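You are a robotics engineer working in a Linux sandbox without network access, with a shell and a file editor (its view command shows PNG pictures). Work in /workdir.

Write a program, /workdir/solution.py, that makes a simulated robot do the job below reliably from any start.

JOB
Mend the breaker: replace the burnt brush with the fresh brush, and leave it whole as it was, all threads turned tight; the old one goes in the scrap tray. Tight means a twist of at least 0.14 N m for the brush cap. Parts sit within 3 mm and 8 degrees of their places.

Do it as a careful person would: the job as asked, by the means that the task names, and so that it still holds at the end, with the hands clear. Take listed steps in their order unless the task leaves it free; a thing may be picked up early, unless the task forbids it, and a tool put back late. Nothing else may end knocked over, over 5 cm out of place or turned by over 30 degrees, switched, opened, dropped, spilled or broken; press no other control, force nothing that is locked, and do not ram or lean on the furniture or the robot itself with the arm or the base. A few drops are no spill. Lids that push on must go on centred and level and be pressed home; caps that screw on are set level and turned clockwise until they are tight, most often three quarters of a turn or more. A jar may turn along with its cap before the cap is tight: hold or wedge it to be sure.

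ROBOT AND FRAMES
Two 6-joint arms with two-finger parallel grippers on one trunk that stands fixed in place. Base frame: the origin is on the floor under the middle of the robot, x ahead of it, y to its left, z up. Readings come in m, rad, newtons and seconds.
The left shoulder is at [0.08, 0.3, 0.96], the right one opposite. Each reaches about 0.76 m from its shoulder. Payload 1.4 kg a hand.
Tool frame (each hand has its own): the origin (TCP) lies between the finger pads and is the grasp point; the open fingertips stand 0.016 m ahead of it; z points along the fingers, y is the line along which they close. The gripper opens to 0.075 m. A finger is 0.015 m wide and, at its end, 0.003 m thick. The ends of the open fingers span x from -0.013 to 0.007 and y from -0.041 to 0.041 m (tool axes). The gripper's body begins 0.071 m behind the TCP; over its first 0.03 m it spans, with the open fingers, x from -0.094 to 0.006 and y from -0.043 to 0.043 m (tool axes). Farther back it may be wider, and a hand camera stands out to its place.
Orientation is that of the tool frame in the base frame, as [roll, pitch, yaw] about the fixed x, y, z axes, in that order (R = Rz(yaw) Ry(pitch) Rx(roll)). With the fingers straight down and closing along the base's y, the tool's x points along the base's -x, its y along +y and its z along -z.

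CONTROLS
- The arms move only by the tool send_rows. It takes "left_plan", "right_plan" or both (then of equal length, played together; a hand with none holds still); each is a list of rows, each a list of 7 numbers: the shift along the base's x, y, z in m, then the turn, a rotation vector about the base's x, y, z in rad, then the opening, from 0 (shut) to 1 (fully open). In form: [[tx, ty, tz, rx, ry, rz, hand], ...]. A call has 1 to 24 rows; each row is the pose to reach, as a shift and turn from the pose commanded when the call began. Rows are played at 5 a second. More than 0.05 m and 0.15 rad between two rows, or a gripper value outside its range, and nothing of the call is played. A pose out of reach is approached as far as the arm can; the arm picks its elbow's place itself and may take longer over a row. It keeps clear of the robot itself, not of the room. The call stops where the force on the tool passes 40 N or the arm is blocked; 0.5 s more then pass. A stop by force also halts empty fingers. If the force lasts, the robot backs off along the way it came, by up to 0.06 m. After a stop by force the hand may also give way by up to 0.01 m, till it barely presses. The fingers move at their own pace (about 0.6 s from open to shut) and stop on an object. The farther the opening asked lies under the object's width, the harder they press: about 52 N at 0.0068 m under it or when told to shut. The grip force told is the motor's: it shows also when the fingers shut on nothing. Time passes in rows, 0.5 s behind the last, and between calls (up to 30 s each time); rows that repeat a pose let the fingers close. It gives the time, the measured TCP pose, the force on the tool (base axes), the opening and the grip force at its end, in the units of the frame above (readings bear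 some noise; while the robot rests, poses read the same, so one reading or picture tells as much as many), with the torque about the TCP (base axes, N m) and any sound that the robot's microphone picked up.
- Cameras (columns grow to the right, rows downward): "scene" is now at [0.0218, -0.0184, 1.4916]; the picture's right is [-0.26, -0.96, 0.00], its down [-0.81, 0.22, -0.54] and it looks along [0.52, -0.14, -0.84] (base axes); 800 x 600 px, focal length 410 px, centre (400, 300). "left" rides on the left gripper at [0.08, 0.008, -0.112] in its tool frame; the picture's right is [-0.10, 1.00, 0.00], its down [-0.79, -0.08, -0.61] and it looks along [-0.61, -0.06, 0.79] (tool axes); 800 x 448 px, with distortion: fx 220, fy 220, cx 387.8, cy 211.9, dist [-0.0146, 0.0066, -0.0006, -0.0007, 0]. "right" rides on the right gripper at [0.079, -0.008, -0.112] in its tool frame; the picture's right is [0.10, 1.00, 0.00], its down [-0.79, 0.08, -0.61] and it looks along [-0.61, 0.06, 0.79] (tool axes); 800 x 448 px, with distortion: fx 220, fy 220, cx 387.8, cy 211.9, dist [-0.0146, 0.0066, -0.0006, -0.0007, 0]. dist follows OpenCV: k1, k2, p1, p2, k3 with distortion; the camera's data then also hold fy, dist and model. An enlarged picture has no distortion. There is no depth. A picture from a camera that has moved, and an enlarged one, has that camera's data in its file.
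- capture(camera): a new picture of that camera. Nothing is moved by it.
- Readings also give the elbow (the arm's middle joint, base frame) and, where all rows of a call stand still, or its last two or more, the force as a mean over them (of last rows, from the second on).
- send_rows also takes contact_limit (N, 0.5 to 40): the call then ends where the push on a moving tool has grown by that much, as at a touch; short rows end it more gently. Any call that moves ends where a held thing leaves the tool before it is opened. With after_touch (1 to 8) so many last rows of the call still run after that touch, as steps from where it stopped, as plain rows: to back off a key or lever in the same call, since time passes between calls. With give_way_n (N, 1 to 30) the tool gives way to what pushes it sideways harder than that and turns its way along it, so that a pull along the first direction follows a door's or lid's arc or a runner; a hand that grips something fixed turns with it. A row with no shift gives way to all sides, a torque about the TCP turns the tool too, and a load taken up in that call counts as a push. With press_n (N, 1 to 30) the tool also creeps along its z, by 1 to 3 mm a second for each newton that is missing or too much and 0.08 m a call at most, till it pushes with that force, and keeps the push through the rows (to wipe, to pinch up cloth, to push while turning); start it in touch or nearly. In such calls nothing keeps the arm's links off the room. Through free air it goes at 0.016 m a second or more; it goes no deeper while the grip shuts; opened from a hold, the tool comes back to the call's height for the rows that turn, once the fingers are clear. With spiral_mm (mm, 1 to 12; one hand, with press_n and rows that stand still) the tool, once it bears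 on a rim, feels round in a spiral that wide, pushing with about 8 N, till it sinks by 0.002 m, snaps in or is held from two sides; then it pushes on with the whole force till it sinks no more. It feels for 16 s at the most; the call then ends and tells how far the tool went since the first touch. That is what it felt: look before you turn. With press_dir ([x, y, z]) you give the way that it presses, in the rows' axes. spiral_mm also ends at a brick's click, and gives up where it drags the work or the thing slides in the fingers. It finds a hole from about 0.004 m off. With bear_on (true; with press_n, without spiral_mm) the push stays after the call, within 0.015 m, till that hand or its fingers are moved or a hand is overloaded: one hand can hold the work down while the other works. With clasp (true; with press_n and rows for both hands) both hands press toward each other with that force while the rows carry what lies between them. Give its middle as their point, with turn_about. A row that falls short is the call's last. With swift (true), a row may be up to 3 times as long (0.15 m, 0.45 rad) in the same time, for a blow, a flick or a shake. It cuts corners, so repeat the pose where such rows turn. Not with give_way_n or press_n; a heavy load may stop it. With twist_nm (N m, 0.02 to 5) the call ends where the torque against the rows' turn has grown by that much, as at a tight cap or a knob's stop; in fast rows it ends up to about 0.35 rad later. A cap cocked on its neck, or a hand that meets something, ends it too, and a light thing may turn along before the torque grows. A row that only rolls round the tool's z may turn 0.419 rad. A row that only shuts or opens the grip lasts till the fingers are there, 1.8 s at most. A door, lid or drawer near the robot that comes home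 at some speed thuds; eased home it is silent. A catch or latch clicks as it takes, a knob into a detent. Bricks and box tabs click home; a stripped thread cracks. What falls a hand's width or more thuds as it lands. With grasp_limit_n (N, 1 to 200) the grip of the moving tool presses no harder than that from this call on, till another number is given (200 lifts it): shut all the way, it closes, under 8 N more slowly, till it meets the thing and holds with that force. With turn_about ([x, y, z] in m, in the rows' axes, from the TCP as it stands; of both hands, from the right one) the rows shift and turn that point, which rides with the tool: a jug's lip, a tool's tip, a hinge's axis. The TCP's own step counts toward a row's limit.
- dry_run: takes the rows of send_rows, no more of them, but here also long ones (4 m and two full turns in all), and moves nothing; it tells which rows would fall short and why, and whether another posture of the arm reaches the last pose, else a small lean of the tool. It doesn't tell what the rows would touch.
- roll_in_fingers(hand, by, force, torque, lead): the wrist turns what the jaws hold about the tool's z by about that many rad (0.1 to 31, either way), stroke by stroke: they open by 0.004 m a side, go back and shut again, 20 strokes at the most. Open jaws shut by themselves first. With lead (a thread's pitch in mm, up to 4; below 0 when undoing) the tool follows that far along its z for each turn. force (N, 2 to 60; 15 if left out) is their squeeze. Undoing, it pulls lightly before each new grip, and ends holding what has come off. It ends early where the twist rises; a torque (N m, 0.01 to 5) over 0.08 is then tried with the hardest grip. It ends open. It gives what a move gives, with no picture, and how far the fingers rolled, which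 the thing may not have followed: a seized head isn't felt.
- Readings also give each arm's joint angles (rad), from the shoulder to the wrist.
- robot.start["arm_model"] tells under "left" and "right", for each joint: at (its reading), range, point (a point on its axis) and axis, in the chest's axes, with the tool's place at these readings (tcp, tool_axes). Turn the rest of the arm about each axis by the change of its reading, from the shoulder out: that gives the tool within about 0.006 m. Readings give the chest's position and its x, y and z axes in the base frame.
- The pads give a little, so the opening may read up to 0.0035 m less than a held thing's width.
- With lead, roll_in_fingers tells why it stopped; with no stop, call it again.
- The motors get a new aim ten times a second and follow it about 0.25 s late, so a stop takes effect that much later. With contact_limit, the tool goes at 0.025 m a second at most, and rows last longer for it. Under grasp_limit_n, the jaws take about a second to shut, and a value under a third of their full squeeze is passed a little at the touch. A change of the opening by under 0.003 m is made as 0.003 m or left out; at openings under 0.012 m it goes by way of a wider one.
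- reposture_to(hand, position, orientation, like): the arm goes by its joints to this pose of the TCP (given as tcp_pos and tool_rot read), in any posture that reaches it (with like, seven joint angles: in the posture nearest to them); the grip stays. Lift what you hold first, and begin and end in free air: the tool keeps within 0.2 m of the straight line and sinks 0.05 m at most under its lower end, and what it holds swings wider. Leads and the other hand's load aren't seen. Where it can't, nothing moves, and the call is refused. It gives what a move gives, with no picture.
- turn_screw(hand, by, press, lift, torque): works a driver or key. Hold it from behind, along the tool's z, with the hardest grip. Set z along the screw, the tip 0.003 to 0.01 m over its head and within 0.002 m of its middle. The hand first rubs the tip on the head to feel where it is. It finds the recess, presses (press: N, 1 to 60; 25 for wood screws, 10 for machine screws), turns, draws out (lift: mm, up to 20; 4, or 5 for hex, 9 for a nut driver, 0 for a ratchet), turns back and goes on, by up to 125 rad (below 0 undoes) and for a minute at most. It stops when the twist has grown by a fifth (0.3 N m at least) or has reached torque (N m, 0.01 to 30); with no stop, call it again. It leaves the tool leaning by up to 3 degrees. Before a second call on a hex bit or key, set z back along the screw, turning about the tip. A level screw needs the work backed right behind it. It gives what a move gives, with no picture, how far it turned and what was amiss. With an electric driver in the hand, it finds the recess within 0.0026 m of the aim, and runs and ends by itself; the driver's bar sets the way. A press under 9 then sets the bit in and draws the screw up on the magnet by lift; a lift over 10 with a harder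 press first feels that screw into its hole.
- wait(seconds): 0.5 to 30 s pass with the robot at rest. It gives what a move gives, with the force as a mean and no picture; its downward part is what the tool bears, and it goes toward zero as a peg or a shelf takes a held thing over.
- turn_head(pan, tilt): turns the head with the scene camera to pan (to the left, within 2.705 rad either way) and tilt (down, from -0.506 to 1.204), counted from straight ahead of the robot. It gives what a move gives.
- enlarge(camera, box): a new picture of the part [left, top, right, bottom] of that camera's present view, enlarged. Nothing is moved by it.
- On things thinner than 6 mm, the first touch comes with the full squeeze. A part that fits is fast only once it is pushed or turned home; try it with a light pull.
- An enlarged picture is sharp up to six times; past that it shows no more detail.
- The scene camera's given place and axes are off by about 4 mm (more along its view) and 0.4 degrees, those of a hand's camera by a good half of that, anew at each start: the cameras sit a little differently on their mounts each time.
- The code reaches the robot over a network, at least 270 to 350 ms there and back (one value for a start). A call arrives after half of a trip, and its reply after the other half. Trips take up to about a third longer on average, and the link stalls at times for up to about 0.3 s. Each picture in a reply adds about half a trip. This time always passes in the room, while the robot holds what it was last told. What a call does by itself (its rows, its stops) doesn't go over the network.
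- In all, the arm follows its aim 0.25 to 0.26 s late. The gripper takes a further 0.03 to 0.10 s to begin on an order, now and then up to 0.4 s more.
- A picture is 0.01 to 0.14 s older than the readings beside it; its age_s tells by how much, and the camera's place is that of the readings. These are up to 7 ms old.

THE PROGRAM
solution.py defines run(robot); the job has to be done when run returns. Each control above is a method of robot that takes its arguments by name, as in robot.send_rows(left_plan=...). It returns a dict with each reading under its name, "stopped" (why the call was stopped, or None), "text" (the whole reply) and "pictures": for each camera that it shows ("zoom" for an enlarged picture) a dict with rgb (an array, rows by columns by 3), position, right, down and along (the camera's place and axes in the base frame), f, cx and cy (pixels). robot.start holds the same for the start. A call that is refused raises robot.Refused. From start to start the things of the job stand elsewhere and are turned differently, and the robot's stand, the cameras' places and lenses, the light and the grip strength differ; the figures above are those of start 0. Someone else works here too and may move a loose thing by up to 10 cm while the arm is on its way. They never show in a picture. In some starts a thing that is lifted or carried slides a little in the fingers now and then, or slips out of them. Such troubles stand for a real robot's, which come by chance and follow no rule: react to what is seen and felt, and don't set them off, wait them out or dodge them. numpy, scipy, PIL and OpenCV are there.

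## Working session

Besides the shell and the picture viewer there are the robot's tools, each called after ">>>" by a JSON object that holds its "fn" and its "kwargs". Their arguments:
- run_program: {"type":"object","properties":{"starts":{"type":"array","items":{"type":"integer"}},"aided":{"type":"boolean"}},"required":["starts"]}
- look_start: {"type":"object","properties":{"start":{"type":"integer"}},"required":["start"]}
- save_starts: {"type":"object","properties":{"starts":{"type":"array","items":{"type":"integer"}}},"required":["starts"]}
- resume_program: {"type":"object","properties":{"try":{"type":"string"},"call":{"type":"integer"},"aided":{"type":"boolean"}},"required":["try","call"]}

Start 0 reads:
clock: 0.0
left_tcp_pos: [0.3927, 0.2967, 0.8884]
left_tool_rot: [-3.131, -0.016, 3.128]
left_wrist_force: [-0.8, 0.0, -0.3]
left_wrist_torque: [0.02, 0.0, 0.01]
left_gripper_width: 0.075
left_finger_force: 0.0
left_joint angles: [0.007, 0.463, 0.0, 1.623, 1.072, 1.56, -0.007]
left_elbow: [0.1979, 0.2991, 1.1961]
right_tcp_pos: [0.3925, -0.303, 0.8852]
right_tool_rot: [-3.135, -0.014, -3.14]
right_wrist_force: [0.1, 0.3, -0.4]
right_wrist_torque: [0.0, -0.01, -0.02]
right_gripper_width: 0.075
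right_finger_force: 0.0
right_joint angles: [-0.005, 0.463, 0.0, 1.635, 1.058, 1.578, -0.007]
right_elbow: [0.1982, -0.3011, 1.196]
chest position: [0.0, 0.0001, 0.9599]
chest axes: [[1.0, 0.0, 0.0], [0.0, 1.0, 0.0], [0.0, 0.0, 1.0]]
head pan, tilt: [-0.267, 1.0]
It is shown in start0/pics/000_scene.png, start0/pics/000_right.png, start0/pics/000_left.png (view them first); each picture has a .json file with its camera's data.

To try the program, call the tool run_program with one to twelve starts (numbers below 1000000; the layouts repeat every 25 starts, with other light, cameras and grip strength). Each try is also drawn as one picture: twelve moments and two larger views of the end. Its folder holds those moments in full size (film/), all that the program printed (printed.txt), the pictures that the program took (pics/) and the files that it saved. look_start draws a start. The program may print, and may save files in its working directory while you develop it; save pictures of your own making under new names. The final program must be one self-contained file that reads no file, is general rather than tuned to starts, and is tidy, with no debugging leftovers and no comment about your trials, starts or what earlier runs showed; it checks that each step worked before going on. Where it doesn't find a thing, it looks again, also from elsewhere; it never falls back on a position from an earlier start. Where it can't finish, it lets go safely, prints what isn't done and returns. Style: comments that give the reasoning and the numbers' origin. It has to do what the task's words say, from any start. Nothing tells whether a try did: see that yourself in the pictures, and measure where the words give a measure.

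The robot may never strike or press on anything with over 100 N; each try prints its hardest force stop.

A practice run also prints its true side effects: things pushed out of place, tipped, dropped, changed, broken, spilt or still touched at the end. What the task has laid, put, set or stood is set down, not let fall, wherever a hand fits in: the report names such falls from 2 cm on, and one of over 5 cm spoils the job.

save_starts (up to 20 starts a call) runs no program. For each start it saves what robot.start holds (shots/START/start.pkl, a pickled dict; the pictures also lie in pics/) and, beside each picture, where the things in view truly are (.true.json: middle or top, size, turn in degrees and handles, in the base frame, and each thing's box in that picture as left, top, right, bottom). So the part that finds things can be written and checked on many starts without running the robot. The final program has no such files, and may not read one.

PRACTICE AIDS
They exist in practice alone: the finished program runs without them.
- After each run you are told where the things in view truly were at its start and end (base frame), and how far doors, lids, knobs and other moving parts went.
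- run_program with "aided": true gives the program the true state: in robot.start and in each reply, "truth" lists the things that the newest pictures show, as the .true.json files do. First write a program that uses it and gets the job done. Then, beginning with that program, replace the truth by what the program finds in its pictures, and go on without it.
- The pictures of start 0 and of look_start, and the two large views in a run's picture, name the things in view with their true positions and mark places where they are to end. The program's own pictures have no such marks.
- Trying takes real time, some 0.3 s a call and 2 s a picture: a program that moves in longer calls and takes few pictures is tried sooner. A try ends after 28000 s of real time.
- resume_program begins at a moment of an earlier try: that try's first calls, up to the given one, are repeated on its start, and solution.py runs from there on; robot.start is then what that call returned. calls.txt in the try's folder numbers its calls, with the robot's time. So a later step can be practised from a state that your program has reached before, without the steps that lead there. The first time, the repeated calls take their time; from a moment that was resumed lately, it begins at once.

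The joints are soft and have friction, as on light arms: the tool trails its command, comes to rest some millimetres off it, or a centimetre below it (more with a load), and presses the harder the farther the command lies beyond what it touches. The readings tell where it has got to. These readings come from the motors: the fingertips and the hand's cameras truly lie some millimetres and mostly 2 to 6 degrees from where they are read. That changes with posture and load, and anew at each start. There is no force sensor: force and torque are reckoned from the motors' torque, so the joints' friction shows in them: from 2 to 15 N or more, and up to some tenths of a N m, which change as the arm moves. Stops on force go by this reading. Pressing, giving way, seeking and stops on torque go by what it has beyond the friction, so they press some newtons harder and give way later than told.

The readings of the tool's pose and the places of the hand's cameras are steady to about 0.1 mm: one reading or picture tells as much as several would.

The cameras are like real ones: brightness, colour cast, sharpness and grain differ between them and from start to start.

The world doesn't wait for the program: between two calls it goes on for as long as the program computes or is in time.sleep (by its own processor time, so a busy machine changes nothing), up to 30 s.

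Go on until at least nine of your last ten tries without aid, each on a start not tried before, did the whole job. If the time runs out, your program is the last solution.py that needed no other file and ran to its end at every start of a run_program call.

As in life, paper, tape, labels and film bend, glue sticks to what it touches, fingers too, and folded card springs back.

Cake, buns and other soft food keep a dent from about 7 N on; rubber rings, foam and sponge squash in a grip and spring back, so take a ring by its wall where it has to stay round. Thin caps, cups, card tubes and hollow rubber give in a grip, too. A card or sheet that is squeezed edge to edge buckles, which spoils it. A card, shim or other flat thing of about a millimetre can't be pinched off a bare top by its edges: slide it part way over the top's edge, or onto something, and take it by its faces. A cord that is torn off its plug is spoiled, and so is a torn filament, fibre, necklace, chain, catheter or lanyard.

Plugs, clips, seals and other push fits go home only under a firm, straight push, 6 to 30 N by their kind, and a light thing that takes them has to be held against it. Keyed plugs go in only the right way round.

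```bash
cd /workdir; ls -laR . | head -50; cat start0/pics/*.json; nproc; free -g; python3 -V; pip list 2>/dev/null
```

```text
.:
total 16
drwxr-xr-x  4 agent agent 4096 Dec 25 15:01 .
drwxr-xr-x 22 root  root  4096 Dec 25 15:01 ..
drwxr-xr-x  2 agent agent 4096 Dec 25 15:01 pics
drwxr-xr-x  3 agent agent 4096 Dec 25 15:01 start0

./pics:
total 8
drwxr-xr-x 2 agent agent 4096 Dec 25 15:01 .
drwxr-xr-x 4 agent agent 4096 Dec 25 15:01 ..

./start0:
total 12
drwxr-xr-x 3 agent agent 4096 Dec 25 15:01 .
drwxr-xr-x 4 agent agent 4096 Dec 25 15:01 ..
drwxr-xr-x 2 agent agent 4096 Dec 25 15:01 pics

./start0/pics:
total 1620
drwxr-xr-x 2 agent agent   4096 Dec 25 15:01 .
drwxr-xr-x 3 agent agent   4096 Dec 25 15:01 ..
-rw-r--r-- 1 agent agent    279 Jan  1  1970 000_left.json
-rw-r--r-- 1 agent agent 549515 Jan  1  1970 000_left.png
-rw-r--r-- 1 agent agent    280 Jan  1  1970 000_right.json
-rw-r--r-- 1 agent agent 454994 Jan  1  1970 000_right.png
-rw-r--r-- 1 agent agent    198 Jan  1  1970 000_scene.json
-rw-r--r-- 1 agent agent 624954 Jan  1  1970 000_scene.png
{"position": [0.3142, 0.3067, 1.0019], "right": [0.1107, 0.9938, -0.0112], "down": [0.7961, -0.0819, 0.5997], "along": [0.595, -0.0753, -0.8002], "f": 220.0, "cx": 387.8, "cy": 211.9, "fy": 220.0, "dist": [-0.0146, 0.0066, -0.0006, -0.0007, 0], "model": "radial", "age_s": 0.039}{"position": [0.3142, -0.3091, 0.9977], "right": [-0.1009, 0.9949, -0.0054], "down": [0.7953, 0.0839, 0.6004], "along": [0.5977, 0.0562, -0.7997], "f": 220.0, "cx": 387.8, "cy": 211.9, "fy": 220.0, "dist": [-0.0146, 0.0066, -0.0006, -0.0007, 0], "model": "radial", "age_s": 0.023}{"position": [0.0218, -0.0184, 1.4916], "right": [-0.263, -0.9648, 0.0], "down": [-0.8123, 0.2215, -0.5395], "along": [0.5205, -0.1419, -0.842], "f": 410.1, "cx": 400.0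, "cy": 300.0, "age_s": 0.033}2
               total        used        free      shared  buff/cache   available
Mem:               3           0           3           0           0           3
Swap:              0           0           0
Python 3.13.15
```

View /workdir/start0/pics/000_scene.png

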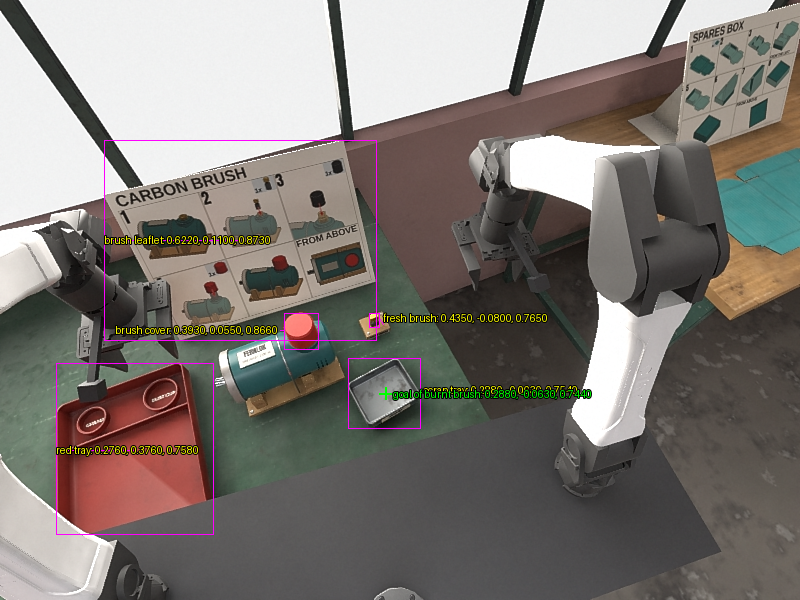

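View /workdir/start0/pics/000_right.png

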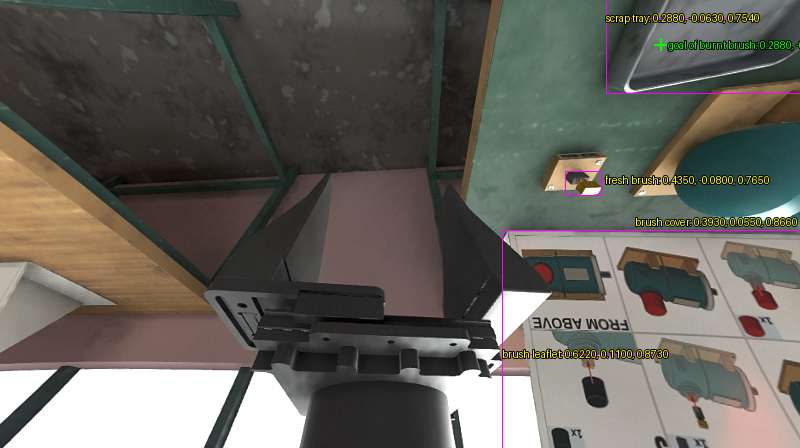

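View /workdir/start0/pics/000_left.png

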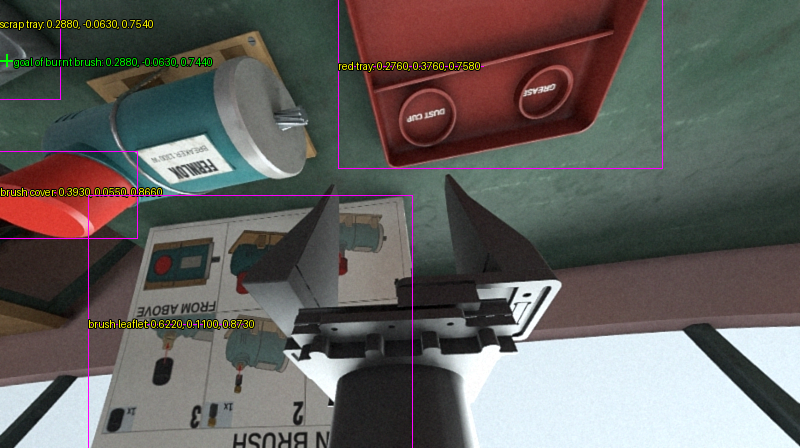

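>>> {"fn": "save_starts", "kwargs": {"starts": [0,1,2,3,4,5,6,7,8,9,10,11,12,13,14,15,16,17,18,19]}}

```text
shots/0: start.pkl, pics/000_scene.true.json, pics/000_right.true.json, pics/000_left.true.json
shots/1: start.pkl, pics/000_scene.true.json, pics/000_right.true.json, pics/000_left.true.json
shots/2: start.pkl, pics/000_scene.true.json, pics/000_right.true.json, pics/000_left.true.json
shots/3: start.pkl, pics/000_scene.true.json, pics/000_right.true.json, pics/000_left.true.json
shots/4: start.pkl, pics/000_scene.true.json, pics/000_right.true.json, pics/000_left.true.json
shots/5: start.pkl, pics/000_scene.true.json, pics/000_right.true.json, pics/000_left.true.json
shots/6: start.pkl, pics/000_scene.true.json, pics/000_right.true.json, pics/000_left.true.json
shots/7: start.pkl, pics/000_scene.true.json, pics/000_right.true.json, pics/000_left.true.json
shots/8: start.pkl, pics/000_scene.true.json, pics/000_right.true.json, pics/000_left.true.json
shots/9: start.pkl, pics/000_scene.true.json, pics/000_right.true.json, pics/000_left.true.json
shots/10: start.pkl, pics/000_scene.true.json, pics/000_right.true.json, pics/000_left.true.json
shots/11: start.pkl, pics/000_scene.true.json, pics/000_right.true.json, pics/000_left.true.json
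shots/12: start.pkl, pics/000_scene.true.json, pics/000_right.true.json, pics/000_left.true.json
shots/13: start.pkl, pics/000_scene.true.json, pics/000_right.true.json, pics/000_left.true.json
shots/14: start.pkl, pics/000_scene.true.json, pics/000_right.true.json, pics/000_left.true.json
shots/15: start.pkl, pics/000_scene.true.json, pics/000_right.true.json, pics/000_left.true.json
shots/16: start.pkl, pics/000_scene.true.json, pics/000_right.true.json, pics/000_left.true.json
shots/17: start.pkl, pics/000_scene.true.json, pics/000_right.true.json, pics/000_left.true.json
shots/18: start.pkl, pics/000_scene.true.json, pics/000_right.true.json, pics/000_left.true.json
shots/19: start.pkl, pics/000_scene.true.json, pics/000_right.true.json, pics/000_left.true.json
```

```bash
cd /workdir; cat > solution.py <<'E'
import numpy as np
def run(robot):
    print(robot.start.keys())
    for k,v in robot.start.items():
        if k!='pictures': print(k, v)
    r=robot.enlarge(camera='scene', box=[100,135,380,345])
    print(r['text'])
    print({k:v for k,v in r['pictures']['zoom'].items() if k!='rgb'}, r['pictures']['zoom']['rgb'].shape)
    r=robot.enlarge(camera='scene', box=[190,165,290,250])
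    r=robot.enlarge(camera='scene', box=[265,150,365,235])
    r=robot.enlarge(camera='scene', box=[150,250,250,335])
    r=robot.enlarge(camera='scene', box=[210,290,350,420])
    r=robot.enlarge(camera='scene', box=[340,295,410,350])
    r=robot.enlarge(camera='right', box=[530,135,630,215])
    print(r['text'])
    print({k:v for k,v in r['pictures']['zoom'].items() if k!='rgb'}, r['pictures']['zoom']['rgb'].shape)
    print([m for m in dir(robot)])
E
```

```text
(no output)
```

>>> {"fn": "run_program", "kwargs": {"starts": [0], "aided": true}}

```text
start 0: the program ran to its end; ended at 3 s after 7 calls; force stops 0; side effects: none; picture: runs/002_start0/film.png
truly, at the start (base frame, m): fresh brush middle [0.435, -0.08, 0.765], turned -81.0 degrees; brush cover middle [0.393, 0.055, 0.866], turned -81.0 degrees; scrap top [0.288, -0.063, 0.744], turned -75.0 degrees; red tray middle [0.276, 0.376, 0.758], turned -81.0 degrees; scrap tray middle [0.288, -0.063, 0.754], turned -75.0 degrees; brush leaflet middle [0.622, 0.11, 0.873], turned -85.0 degrees
truly, at the end (base frame, m): fresh brush middle [0.435, -0.08, 0.765], turned -81.0 degrees; brush cover middle [0.393, 0.055, 0.866], turned -81.0 degrees; scrap top [0.288, -0.063, 0.744], turned -75.0 degrees; red tray middle [0.276, 0.376, 0.758], turned -81.0 degrees; scrap tray middle [0.288, -0.063, 0.754], turned -75.0 degrees; brush leaflet middle [0.622, 0.11, 0.873], turned -85.0 degrees
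-0.00785], 'range': [[-2.58309, 3.01942], [-1.53589, 2.05949], [0.0, 0.0], [0.03491, 3.05433], [-1.53589, 1.53589], [0.03491, 3.10669], [-2.05949, 2.05949]], 'point': [[0.06, 0.3, -0.0409], [0.08, 0.2998, 0.0], [0.08, 0.2998, 0.0], [0.1978, 0.2991, 0.2363], [0.4406, 0.2976, 0.1678], [0.4789, 0.2973, 0.0932], [0.4388, 0.2973, 0.0586]], 'axis': [[0.0, 0.0, -1.0], [0.0064, 1.0, 0.0], [0.0, 0.0, 0.0], [0.0064, 1.0, 0.0], [0.0064, 1.0, 0.0], [0.9998, -0.0064, -0.0163], [0.0164, 0.0095, 0.9998]], 'slides': [False, False, False, False, False, False, False], 'tcp': [0.3927, 0.2966, -0.0717], 'tool_axes': [[-0.9998, 0.0141, 0.0162], [0.014, 0.9999, -0.0097], [-0.0164, -0.0095, -0.9998]]}, 'right': {'at': [-0.00471, 0.46321, 0.0, 1.63468, 1.05767, 1.57778, -0.00716], 'range': [[-2.58309, 3.01942], [-1.53589, 2.05949], [0.0, 0.0], [0.03491, 3.05433], [-1.53589, 1.53589], [0.03491, 3.10669], [-2.05949, 2.05949]], 'point': [[0.06, -0.3, -0.0409], [0.08, -0.3001, 0.0], [0.08, -0.3001, 0.0], [0.198, -0.3006, 0.2362], [0.4399, -0.3017, 0.1648], [0.4783, -0.3019, 0.0903], [0.4384, -0.302, 0.0555]], 'axis': [[0.0, 0.0, 1.0], [0.0047, 1.0, 0.0], [0.0, 0.0, 0.0], [0.0047, 1.0, 0.0], [0.0047, 1.0, 0.0], [-0.9999, 0.0047, 0.0139], [-0.014, -0.0069, -0.9999]], 'slides': [False, False, False, False, False, False, False], 'tcp': [0.3925, -0.303, -0.0748], 'tool_axes': [[-0.9999, -0.0025, 0.014], [-0.0026, 1.0, -0.0069], [-0.014, -0.0069, -0.9999]]}}
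2.86 times; it has an f, cx and cy of its own
{'position': array([ 0.0218, -0.0184,  1.4916]), 'right': array([-0.263 , -0.9648,  0.    ]), 'down': array([-0.8123,  0.2215, -0.5395]), 'along': array([ 0.5205, -0.1419, -0.842 ]), 'f': 1171.8, 'cx': 857.1, 'cy': 471.4, 'age_s': 0.046} (600, 800, 3)
5.55 times; it has an f, cx and cy of its own
{'position': array([ 0.3142, -0.3093,  0.9977]), 'right': array([-0.1004,  0.9949, -0.0056]), 'down': array([0.7953, 0.0836, 0.6004]), 'along': array([ 0.5978,  0.0558, -0.7997]), 'f': 1220.6, 'cx': -676.0, 'cy': 429.8, 'age_s': 0.041} (448, 800, 3)
['Refused', '__class__', '__delattr__', '__dict__', '__dir__', '__doc__', '__eq__', '__firstlineno__', '__format__', '__ge__', '__getattr__', '__getattribute__', '__getstate__', '__gt__', '__hash__', '__init__', '__init_subclass__', '__le__', '__lt__', '__module__', '__ne__', '__new__', '__reduce__', '__reduce_ex__', '__repr__', '__setattr__', '__sizeof__', '__static_attributes__', '__str__', '__subclasshook__', '__weakref__', '_answer', '_n', 'start']
```

```bash
cd /workdir; ls -R runs/002_start0; cat runs/002_start0/printed.txt | head -c 6000; cat runs/002_start0/calls.txt; cat shots/0/pics/000_scene.true.json
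```

```text
runs/002_start0:
calls.txt
film
film.png
pics
printed.txt
solution.py

runs/002_start0/film:
00_0s.png
01_0s.png
02_0s.png
03_0s.png
04_0s.png
05_0s.png
06_3s.png
07_3s.png
08_3s.png
09_3s.png
10_3s.png
11_3s.png

runs/002_start0/pics:
000_left.json
000_left.png
000_right.json
000_right.png
000_scene.json
000_scene.png
001_zoom.json
001_zoom.png
002_zoom.json
002_zoom.png
003_zoom.json
003_zoom.png
004_zoom.json
004_zoom.png
005_zoom.json
005_zoom.png
006_zoom.json
006_zoom.png
007_zoom.json
007_zoom.png
dict_keys(['stopped', 'text', 'clock', 'left_tcp_pos', 'left_tool_rot', 'left_wrist_force', 'left_wrist_torque', 'left_gripper_width', 'left_finger_force', 'left_joint angles', 'left_elbow', 'right_tcp_pos', 'right_tool_rot', 'right_wrist_force', 'right_wrist_torque', 'right_gripper_width', 'right_finger_force', 'right_joint angles', 'right_elbow', 'chest position', 'chest axes', 'head pan, tilt', 'truth', 'pictures', 'arm_model'])
stopped None
text clock: 0.0
left_tcp_pos: [0.3927, 0.2967, 0.8884]
left_tool_rot: [-3.131, -0.016, 3.128]
left_wrist_force: [-0.8, 0.0, -0.3]
left_wrist_torque: [0.02, 0.0, 0.01]
left_gripper_width: 0.075
left_finger_force: 0.0
left_joint angles: [0.007, 0.463, 0.0, 1.623, 1.072, 1.56, -0.007]
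left_elbow: [0.1979, 0.2991, 1.1961]
right_tcp_pos: [0.3925, -0.303, 0.8852]
right_tool_rot: [-3.135, -0.014, -3.14]
right_wrist_force: [0.1, 0.3, -0.4]
right_wrist_torque: [0.0, -0.01, -0.02]
right_gripper_width: 0.075
right_finger_force: 0.0
right_joint angles: [-0.005, 0.463, 0.0, 1.635, 1.058, 1.578, -0.007]
right_elbow: [0.1982, -0.3011, 1.196]
chest position: [0.0, 0.0001, 0.9599]
chest axes: [[1.0, 0.0, 0.0], [0.0, 1.0, 0.0], [0.0, 0.0, 1.0]]
head pan, tilt: [-0.267, 1.0]
clock 0.0
left_tcp_pos [0.3927, 0.2967, 0.8884]
left_tool_rot [-3.131, -0.016, 3.128]
left_wrist_force [-0.8, 0.0, -0.3]
left_wrist_torque [0.02, 0.0, 0.01]
left_gripper_width 0.075
left_finger_force 0.0
left_joint angles [0.007, 0.463, 0.0, 1.623, 1.072, 1.56, -0.007]
left_elbow [0.1979, 0.2991, 1.1961]
right_tcp_pos [0.3925, -0.303, 0.8852]
right_tool_rot [-3.135, -0.014, -3.14]
right_wrist_force [0.1, 0.3, -0.4]
right_wrist_torque [0.0, -0.01, -0.02]
right_gripper_width 0.075
right_finger_force 0.0
right_joint angles [-0.005, 0.463, 0.0, 1.635, 1.058, 1.578, -0.007]
right_elbow [0.1982, -0.3011, 1.196]
chest position [0.0, 0.0001, 0.9599]
chest axes [[1.0, 0.0, 0.0], [0.0, 1.0, 0.0], [0.0, 0.0, 1.0]]
head pan, tilt [-0.267, 1.0]
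truth [{'name': 'fresh brush', 'centre': [0.435, -0.08, 0.765], 'size': [0.017, 0.01, 0.044], 'yaw': -81.0, 'tilt': 0, 'foot_top_z': [0.743, 0.787]}, {'name': 'brush cover', 'centre': [0.393, 0.055, 0.866], 'size': [0.051, 0.051, 0.04], 'yaw': -81.0, 'tilt': 0, 'foot_top_z': [0.846, 0.886]}, {'name': 'scrap', 'top': [0.288, -0.063, 0.744], 'size': [0.104, 0.084], 'yaw': -75.0}, {'name': 'red tray', 'centre': [0.276, 0.376, 0.758], 'size': [0.216, 0.3, 0.036], 'yaw': -81.0, 'tilt': 0, 'foot_top_z': [0.74, 0.776]}, {'name': 'scrap tray', 'centre': [0.288, -0.063, 0.754], 'size': [0.11, 0.09, 0.028], 'yaw': -75.0, 'tilt': 0, 'foot_top_z': [0.74, 0.768]}, {'name': 'brush leaflet', 'centre': [0.622, 0.11, 0.873], 'size': [0.42, 0.193, 0.265], 'yaw': -85.0, 'tilt': 0, 'foot_top_z': [0.74, 1.005]}]
arm_model {'left': {'at': [0.00628, 0.46251, 0.0, 1.62316, 1.07233, 1.5612, -0.00785], 'range': [[-2.58309, 3.01942], [-1.53589, 2.05949], [0.0, 0.0], [0.03491, 3.05433], [-1.53589, 1.53589], [0.03491, 3.10669], [-2.05949, 2.05949]], 'point': [[0.06, 0.3, -0.0409], [0.08, 0.2998, 0.0], [0.08, 0.2998, 0.0], [0.1978, 0.2991, 0.2363], [0.4406, 0.2976, 0.1678], [0.4789, 0.2973, 0.0932], [0.4388, 0.2973, 0.0586]], 'axis': [[0.0, 0.0, -1.0], [0.0064, 1.0, 0.0], [0.0, 0.0, 0.0], [0.0064, 1.0, 0.0], [0.0064, 1.0, 0.0], [0.9998, -0.0064, -0.0163], [0.0164, 0.0095, 0.9998]], 'slides': [False, False, False, False, False, False, False], 'tcp': [0.3927, 0.2966, -0.0717], 'tool_axes': [[-0.9998, 0.0141, 0.0162], [0.014, 0.9999, -0.0097], [-0.0164, -0.0095, -0.9998]]}, 'right': {'at': [-0.00471, 0.46321, 0.0, 1.63468, 1.05767, 1.57778, -0.00716], 'range': [[-2.58309, 3.01942], [-1.53589, 2.05949], [0.0, 0.0], [0.03491, 3.05433], [-1.53589, 1.53589], [0.03491, 3.10669], [-2.05949, 2.05949]], 'point':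 [[0.06, -0.3, -0.0409], [0.08, -0.3001, 0.0], [0.08, -0.3001, 0.0], [0.198, -0.3006, 0.2362], [0.4399, -0.3017, 0.1648], [0.4783, -0.3019, 0.0903], [0.4384, -0.302, 0.0555]], 'axis': [[0.0, 0.0, 1.0], [0.0047, 1.0, 0.0], [0.0, 0.0, 0.0], [0.0047, 1.0, 0.0], [0.0047, 1.0, 0.0], [-0.9999, 0.0047, 0.0139], [-0.014, -0.0069, -0.9999]], 'slides': [False, False, False, False, False, False, False], 'tcp': [0.3925, -0.303, -0.0748], 'tool_axes': [[-0.9999, -0.0025, 0.014], [-0.0026, 1.0, -0.0069], [-0.014, -0.0069, -0.9999]]}}
2.86 times; it has an f, cx and cy of its own
{'position': array([ 0.0218, -0.0184,  1.4916]), 'right': array([-0.263 , -0.9648,  0.    ]), 'down': array([-0.8123,  0.2215, -0.5395]), 'along': array([ 0.5205, -0.1419, -0.842 ]), 'f': 1171.8, 'cx': 857.1, 'cy': 471.4, 'age_s': 0.046} (600, 800, 3)
5.55 times; it has an f, cx and cy of its own
{'position': array([ 0.3142, -0.3093,  0.9977]), 'right': array([-0.1004,  0.9949, -0.0056]), 'down': array([0.7953, 0.0836, 0.6004]), 'along': array([ 0.5978,  0.0558, -0.7997]), 'f': 1220.6, 'cx': -676.0, 'cy': 429.8, 'age_s': 0.041} (448, 800, 3)
['Refused', '__class__', '__delattr__', '__dict__', '__dir__', '__doc__', '__eq__', '__firstlineno__', '__format__', '__ge__', '__getattr__', '__getattribute__', '__getstate__', '__gt__', '__hash__', '__init__', '__init_subclass__', '__le__', '__lt__', '__module__', '__ne__', '__new__', '__reduce__', '__reduce_ex__', '__repr__', '__setattr__', '__sizeof__', '__static_attributes__', '__str__', '__subclasshook__', '__weakref__', '_answer', '_n', 'start']
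1 0.2 s enlarge
2 0.6 s enlarge
3 1.1 s enlarge
4 1.5 s enlarge
5 1.9 s enlarge
6 2.4 s enlarge
7 2.8 s enlarge
{"time_s": 0.0, "things": [{"name": "fresh brush", "centre": [0.435, -0.08, 0.765], "size": [0.017, 0.01, 0.044], "yaw": -81.0, "tilt": 0, "foot_top_z": [0.743, 0.787], "box": [369, 313, 379, 327]}, {"name": "brush cover", "centre": [0.393, 0.055, 0.866], "size": [0.051, 0.051, 0.04], "yaw": -81.0, "tilt": 0, "foot_top_z": [0.846, 0.886], "box": [284, 313, 318, 349]}, {"name": "scrap", "top": [0.288, -0.063, 0.744], "size": [0.104, 0.084], "yaw": -75.0}, {"name": "red tray", "centre": [0.276, 0.376, 0.758], "size": [0.216, 0.3, 0.036], "yaw": -81.0, "tilt": 0, "foot_top_z": [0.74, 0.776], "box": [56, 363, 213, 534]}, {"name": "scrap tray", "centre": [0.288, -0.063, 0.754], "size": [0.11, 0.09, 0.028], "yaw": -75.0, "tilt": 0, "foot_top_z": [0.74, 0.768], "box": [348, 358, 420, 428]}, {"name": "brush leaflet", "centre": [0.622, 0.11, 0.873], "size": [0.42, 0.193, 0.265], "yaw": -85.0, "tilt": 0, "foot_top_z": [0.74, 1.005], "box": [104, 140, 376, 340]}]}
```

View /workdir/runs/002_start0/pics/001_zoom.png

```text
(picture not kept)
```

View /workdir/runs/002_start0/pics/002_zoom.png

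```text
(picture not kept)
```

View /workdir/runs/002_start0/pics/003_zoom.png

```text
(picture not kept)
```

View /workdir/runs/002_start0/pics/004_zoom.png

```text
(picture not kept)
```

View /workdir/runs/002_start0/pics/007_zoom.png

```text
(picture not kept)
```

View /workdir/runs/002_start0/film.png

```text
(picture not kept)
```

```bash
cd /workdir; cat > sheet.py <<'E'
import sys
from PIL import Image, ImageDraw
def sheet(files,out,cols=3,w=533,labels=None):
    ims=[Image.open(f).convert('RGB') if isinstance(f,str) else Image.fromarray(f) for f in files]
    h=max(int(w*i.height/i.width) for i in ims)
    rows=(len(ims)+cols-1)//cols
    S=Image.new('RGB',(cols*w,rows*h))
    for k,i in enumerate(ims):
        t=i.resize((w,int(w*i.height/i.width)),Image.LANCZOS)
        lab=labels[k] if labels else (files[k][-34:] if isinstance(files[k],str) else str(k))
        d=ImageDraw.Draw(t); d.rectangle((0,0,7*len(lab),12),fill='black'); d.text((2,0),lab,fill='yellow')
        S.paste(t,((k%cols)*w,(k//cols)*h))
    S.save(out)
if __name__=='__main__':
    sheet(sys.argv[4:],sys.argv[1],int(sys.argv[2]),int(sys.argv[3]))
E
mkdir -p v; python3 sheet.py v/a.png 3 533 shots/{1,2,3,4,5,6,7,8,9}/pics/000_scene.png;  python3 sheet.py v/b.png 4 450 shots/{10,11,12,13,14,15,16,17,18,19}/pics/000_scene.png
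python3 - <<'E'
import json,pickle,glob
for s in range(20):
    T={}
    for f in glob.glob(f'shots/{s}/pics/*.true.json'):
        for t in json.load(open(f))['things']: T[t['name']]=t
    st=pickle.load(open(f'shots/{s}/start.pkl','rb'))
    print(s, st['head pan, tilt'], st['left_tcp_pos'], st['right_tcp_pos'], st['chest position'])
    for n,t in T.items():
        if n!='scrap': print('    ',n,t.get('centre',t.get('top')),t['size'],t['yaw'])
E
```

```text
0 [-0.267, 1.0] [0.3927, 0.2967, 0.8884] [0.3925, -0.303, 0.8852] [0.0, 0.0001, 0.9599]
     fresh brush [0.435, -0.08, 0.765] [0.017, 0.01, 0.044] -81.0
     brush cover [0.393, 0.055, 0.866] [0.051, 0.051, 0.04] -81.0
     red tray [0.276, 0.376, 0.758] [0.216, 0.3, 0.036] -81.0
     scrap tray [0.288, -0.063, 0.754] [0.11, 0.09, 0.028] -75.0
     brush leaflet [0.622, 0.11, 0.873] [0.42, 0.193, 0.265] -85.0
1 [-0.187, 1.162] [0.3963, 0.3016, 0.8865] [0.3976, -0.3023, 0.8849] [0.0002, -0.0, 0.9601]
     fresh brush [0.485, 0.02, 0.765] [0.017, 0.01, 0.044] -81.0
     brush cover [0.443, 0.155, 0.866] [0.051, 0.051, 0.04] -81.0
     red tray [0.326, 0.476, 0.758] [0.216, 0.3, 0.036] -81.0
     brush leaflet [0.674, 0.255, 0.873] [0.42, 0.193, 0.265] -77.0
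     scrap tray [0.322, -0.016, 0.754] [0.11, 0.09, 0.028] -81.0
2 [0.433, 1.175] [0.3971, 0.2999, 0.8858] [0.3973, -0.3028, 0.8846] [0.0, 0.0001, 0.96]
     fresh brush [0.485, -0.08, 0.765] [0.017, 0.01, 0.044] -81.0
     brush cover [0.443, 0.055, 0.866] [0.051, 0.051, 0.04] -81.0
     red tray [0.326, 0.376, 0.758] [0.216, 0.3, 0.036] -81.0
     scrap tray [0.351, -0.075, 0.754] [0.11, 0.09, 0.028] -84.0
     brush leaflet [0.664, 0.109, 0.873] [0.42, 0.193, 0.265] -80.0
3 [0.613, 1.045] [0.3977, 0.2991, 0.8858] [0.3984, -0.3019, 0.8852] [0.0001, -0.0001, 0.9599]
     fresh brush [0.485, 0.02, 0.765] [0.017, 0.01, 0.044] -81.0
     brush cover [0.443, 0.155, 0.866] [0.051, 0.051, 0.04] -81.0
     scrap tray [0.307, 0.156, 0.754] [0.11, 0.09, 0.028] -46.0
     red tray [0.326, 0.476, 0.758] [0.216, 0.3, 0.036] -81.0
     brush leaflet [0.633, 0.28, 0.873] [0.42, 0.193, 0.265] -89.0
4 [0.248, 1.087] [0.3963, 0.303, 0.8864] [0.398, -0.3007, 0.8851] [-0.0, -0.0, 0.9601]
     fresh brush [0.535, -0.03, 0.765] [0.017, 0.01, 0.044] -81.0
     brush cover [0.493, 0.105, 0.866] [0.051, 0.051, 0.04] -81.0
     red tray [0.376, 0.426, 0.758] [0.216, 0.3, 0.036] -81.0
     scrap tray [0.405, -0.039, 0.754] [0.11, 0.09, 0.028] -52.0
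     brush leaflet [0.697, 0.148, 0.873] [0.42, 0.193, 0.265] -78.0
5 [-0.365, 0.974] [0.3928, 0.2971, 0.8927] [0.3966, -0.3037, 0.8848] [-0.0001, 0.0001, 0.9599]
     fresh brush [0.485, -0.08, 0.765] [0.017, 0.01, 0.044] -81.0
     brush cover [0.443, 0.055, 0.866] [0.051, 0.051, 0.04] -81.0
     red tray [0.326, 0.376, 0.758] [0.216, 0.3, 0.036] -81.0
     scrap tray [0.32, -0.104, 0.754] [0.11, 0.09, 0.028] -76.0
     brush leaflet [0.644, 0.163, 0.873] [0.42, 0.193, 0.265] -79.0
6 [0.01, 1.089] [0.3967, 0.303, 0.886] [0.3968, -0.3022, 0.8848] [-0.0001, -0.0, 0.96]
     fresh brush [0.485, -0.13, 0.765] [0.017, 0.01, 0.044] -81.0
     brush cover [0.443, 0.005, 0.866] [0.051, 0.051, 0.04] -81.0
     red tray [0.326, 0.326, 0.758] [0.216, 0.3, 0.036] -81.0
     scrap tray [0.324, -0.061, 0.754] [0.11, 0.09, 0.028] 76.0
     brush leaflet [0.684, 0.065, 0.873] [0.42, 0.193, 0.265] -77.0
7 [-0.23, 0.99] [0.3976, 0.3029, 0.8904] [0.3953, -0.3031, 0.8873] [0.0002, 0.0, 0.96]
     fresh brush [0.485, -0.13, 0.765] [0.017, 0.01, 0.044] -81.0
     brush cover [0.443, 0.005, 0.866] [0.051, 0.051, 0.04] -81.0
     red tray [0.326, 0.326, 0.758] [0.216, 0.3, 0.036] -81.0
     scrap tray [0.33, -0.149, 0.754] [0.11, 0.09, 0.028] -73.0
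     brush leaflet [0.627, 0.129, 0.873] [0.42, 0.193, 0.265] -94.0
8 [0.119, 1.063] [0.3985, 0.3044, 0.887] [0.3984, -0.3034, 0.8853] [0.0, 0.0, 0.96]
     fresh brush [0.535, -0.03, 0.765] [0.017, 0.01, 0.044] -81.0
     brush cover [0.493, 0.105, 0.866] [0.051, 0.051, 0.04] -81.0
     red tray [0.376, 0.426, 0.758] [0.216, 0.3, 0.036] -81.0
     scrap tray [0.427, -0.035, 0.754] [0.11, 0.09, 0.028] -26.0
     brush leaflet [0.725, 0.201, 0.873] [0.42, 0.193, 0.265] -78.0
9 [-0.291, 1.059] [0.3969, 0.2998, 0.8859] [0.3963, -0.3029, 0.8851] [-0.0001, -0.0001, 0.9599]
     fresh brush [0.485, -0.18, 0.765] [0.017, 0.01, 0.044] -81.0
     brush cover [0.443, -0.045, 0.866] [0.051, 0.051, 0.04] -81.0
     red tray [0.326, 0.276, 0.758] [0.216, 0.3, 0.036] -81.0
     scrap tray [0.321, -0.138, 0.754] [0.11, 0.09, 0.028] -161.0
     brush leaflet [0.661, 0.087, 0.873] [0.42, 0.193, 0.265] -81.0
10 [0.103, 1.11] [0.3974, 0.303, 0.8867] [0.3974, -0.3004, 0.8852] [-0.0001, -0.0002, 0.96]
     fresh brush [0.485, -0.08, 0.765] [0.017, 0.01, 0.044] -81.0
     brush cover [0.443, 0.055, 0.866] [0.051, 0.051, 0.04] -81.0
     red tray [0.326, 0.376, 0.758] [0.216, 0.3, 0.036] -81.0
     scrap tray [0.291, 0.047, 0.754] [0.11, 0.09, 0.028] 129.0
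     brush leaflet [0.696, 0.122, 0.873] [0.42, 0.193, 0.265] -75.0
11 [-0.003, 1.201] [0.3967, 0.3012, 0.8852] [0.3967, -0.3001, 0.8846] [0.0001, 0.0002, 0.96]
     fresh brush [0.485, -0.13, 0.765] [0.017, 0.01, 0.044] -81.0
     brush cover [0.443, 0.005, 0.866] [0.051, 0.051, 0.04] -81.0
     red tray [0.326, 0.326, 0.758] [0.216, 0.3, 0.036] -81.0
     scrap tray [0.314, -0.073, 0.754] [0.11, 0.09, 0.028] 156.0
     brush leaflet [0.682, 0.089, 0.873] [0.42, 0.193, 0.265] -67.0
12 [-0.134, 1.044] [0.3966, 0.2996, 0.8862] [0.3971, -0.3036, 0.885] [-0.0002, 0.0002, 0.96]
     fresh brush [0.485, -0.18, 0.765] [0.017, 0.01, 0.044] -81.0
     brush cover [0.443, -0.045, 0.866] [0.051, 0.051, 0.04] -81.0
     red tray [0.326, 0.276, 0.758] [0.216, 0.3, 0.036] -81.0
     scrap tray [0.335, -0.226, 0.754] [0.11, 0.09, 0.028] 153.0
     brush leaflet [0.678, 0.014, 0.873] [0.42, 0.193, 0.265] -69.0
13 [0.023, 1.073] [0.3965, 0.3017, 0.886] [0.3968, -0.301, 0.8849] [-0.0001, -0.0, 0.9602]
     fresh brush [0.485, -0.08, 0.765] [0.017, 0.01, 0.044] -81.0
     brush cover [0.443, 0.055, 0.866] [0.051, 0.051, 0.04] -81.0
     red tray [0.326, 0.376, 0.758] [0.216, 0.3, 0.036] -81.0
     scrap tray [0.344, -0.073, 0.754] [0.11, 0.09, 0.028] 111.0
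     brush leaflet [0.678, 0.173, 0.873] [0.42, 0.193, 0.265] -77.0
14 [-0.168, 1.033] [0.3978, 0.303, 0.8872] [0.3916, -0.2996, 0.8851] [-0.0001, -0.0001, 0.9601]
     fresh brush [0.485, -0.03, 0.765] [0.017, 0.01, 0.044] -81.0
     brush cover [0.443, 0.105, 0.866] [0.051, 0.051, 0.04] -81.0
     red tray [0.326, 0.426, 0.758] [0.216, 0.3, 0.036] -81.0
     brush leaflet [0.654, 0.149, 0.873] [0.42, 0.193, 0.265] -80.0
     scrap tray [0.323, -0.037, 0.754] [0.11, 0.09, 0.028] -58.0
15 [0.04, 1.073] [0.3989, 0.3026, 0.8858] [0.3974, -0.2995, 0.8848] [-0.0, -0.0001, 0.9599]
     fresh brush [0.485, -0.08, 0.765] [0.017, 0.01, 0.044] -81.0
     brush cover [0.443, 0.055, 0.866] [0.051, 0.051, 0.04] -81.0
     red tray [0.326, 0.376, 0.758] [0.216, 0.3, 0.036] -81.0
     scrap tray [0.333, -0.008, 0.754] [0.11, 0.09, 0.028] -92.0
     brush leaflet [0.701, 0.125, 0.873] [0.42, 0.193, 0.265] -77.0
16 [0.384, 1.201] [0.3977, 0.3, 0.8921] [0.3978, -0.3003, 0.8889] [-0.0002, 0.0001, 0.9601]
     fresh brush [0.485, -0.03, 0.765] [0.017, 0.01, 0.044] -81.0
     brush cover [0.443, 0.105, 0.866] [0.051, 0.051, 0.04] -81.0
     red tray [0.326, 0.426, 0.758] [0.216, 0.3, 0.036] -81.0
     brush leaflet [0.676, 0.173, 0.873] [0.42, 0.193, 0.265] -83.0
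     scrap tray [0.377, -0.019, 0.754] [0.11, 0.09, 0.028] 14.0
17 [0.017, 0.925] [0.393, 0.2992, 0.8884] [0.3984, -0.3008, 0.885] [0.0001, -0.0001, 0.96]
     fresh brush [0.485, 0.02, 0.765] [0.017, 0.01, 0.044] -81.0
     brush cover [0.443, 0.155, 0.866] [0.051, 0.051, 0.04] -81.0
     red tray [0.326, 0.476, 0.758] [0.216, 0.3, 0.036] -81.0
     brush leaflet [0.668, 0.237, 0.873] [0.42, 0.193, 0.265] -83.0
     scrap tray [0.351, 0.055, 0.754] [0.11, 0.09, 0.028] -153.0
18 [0.272, 0.941] [0.3923, 0.2987, 0.892] [0.393, -0.3031, 0.8852] [0.0001, -0.0, 0.96]
     fresh brush [0.485, -0.08, 0.765] [0.017, 0.01, 0.044] -81.0
     brush cover [0.443, 0.055, 0.866] [0.051, 0.051, 0.04] -81.0
     red tray [0.326, 0.376, 0.758] [0.216, 0.3, 0.036] -81.0
     scrap tray [0.34, -0.038, 0.754] [0.11, 0.09, 0.028] -89.0
     brush leaflet [0.671, 0.091, 0.873] [0.42, 0.193, 0.265] -81.0
19 [-0.607, 1.075] [0.3927, 0.3029, 0.8903] [0.3956, -0.3035, 0.8851] [0.0, 0.0001, 0.9599]
     fresh brush [0.485, -0.18, 0.765] [0.017, 0.01, 0.044] -81.0
     brush cover [0.443, -0.045, 0.866] [0.051, 0.051, 0.04] -81.0
     red tray [0.326, 0.276, 0.758] [0.216, 0.3, 0.036] -81.0
     scrap tray [0.337, -0.216, 0.754] [0.11, 0.09, 0.028] -48.0
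     brush leaflet [0.691, 0.071, 0.873] [0.42, 0.193, 0.265] -69.0
```

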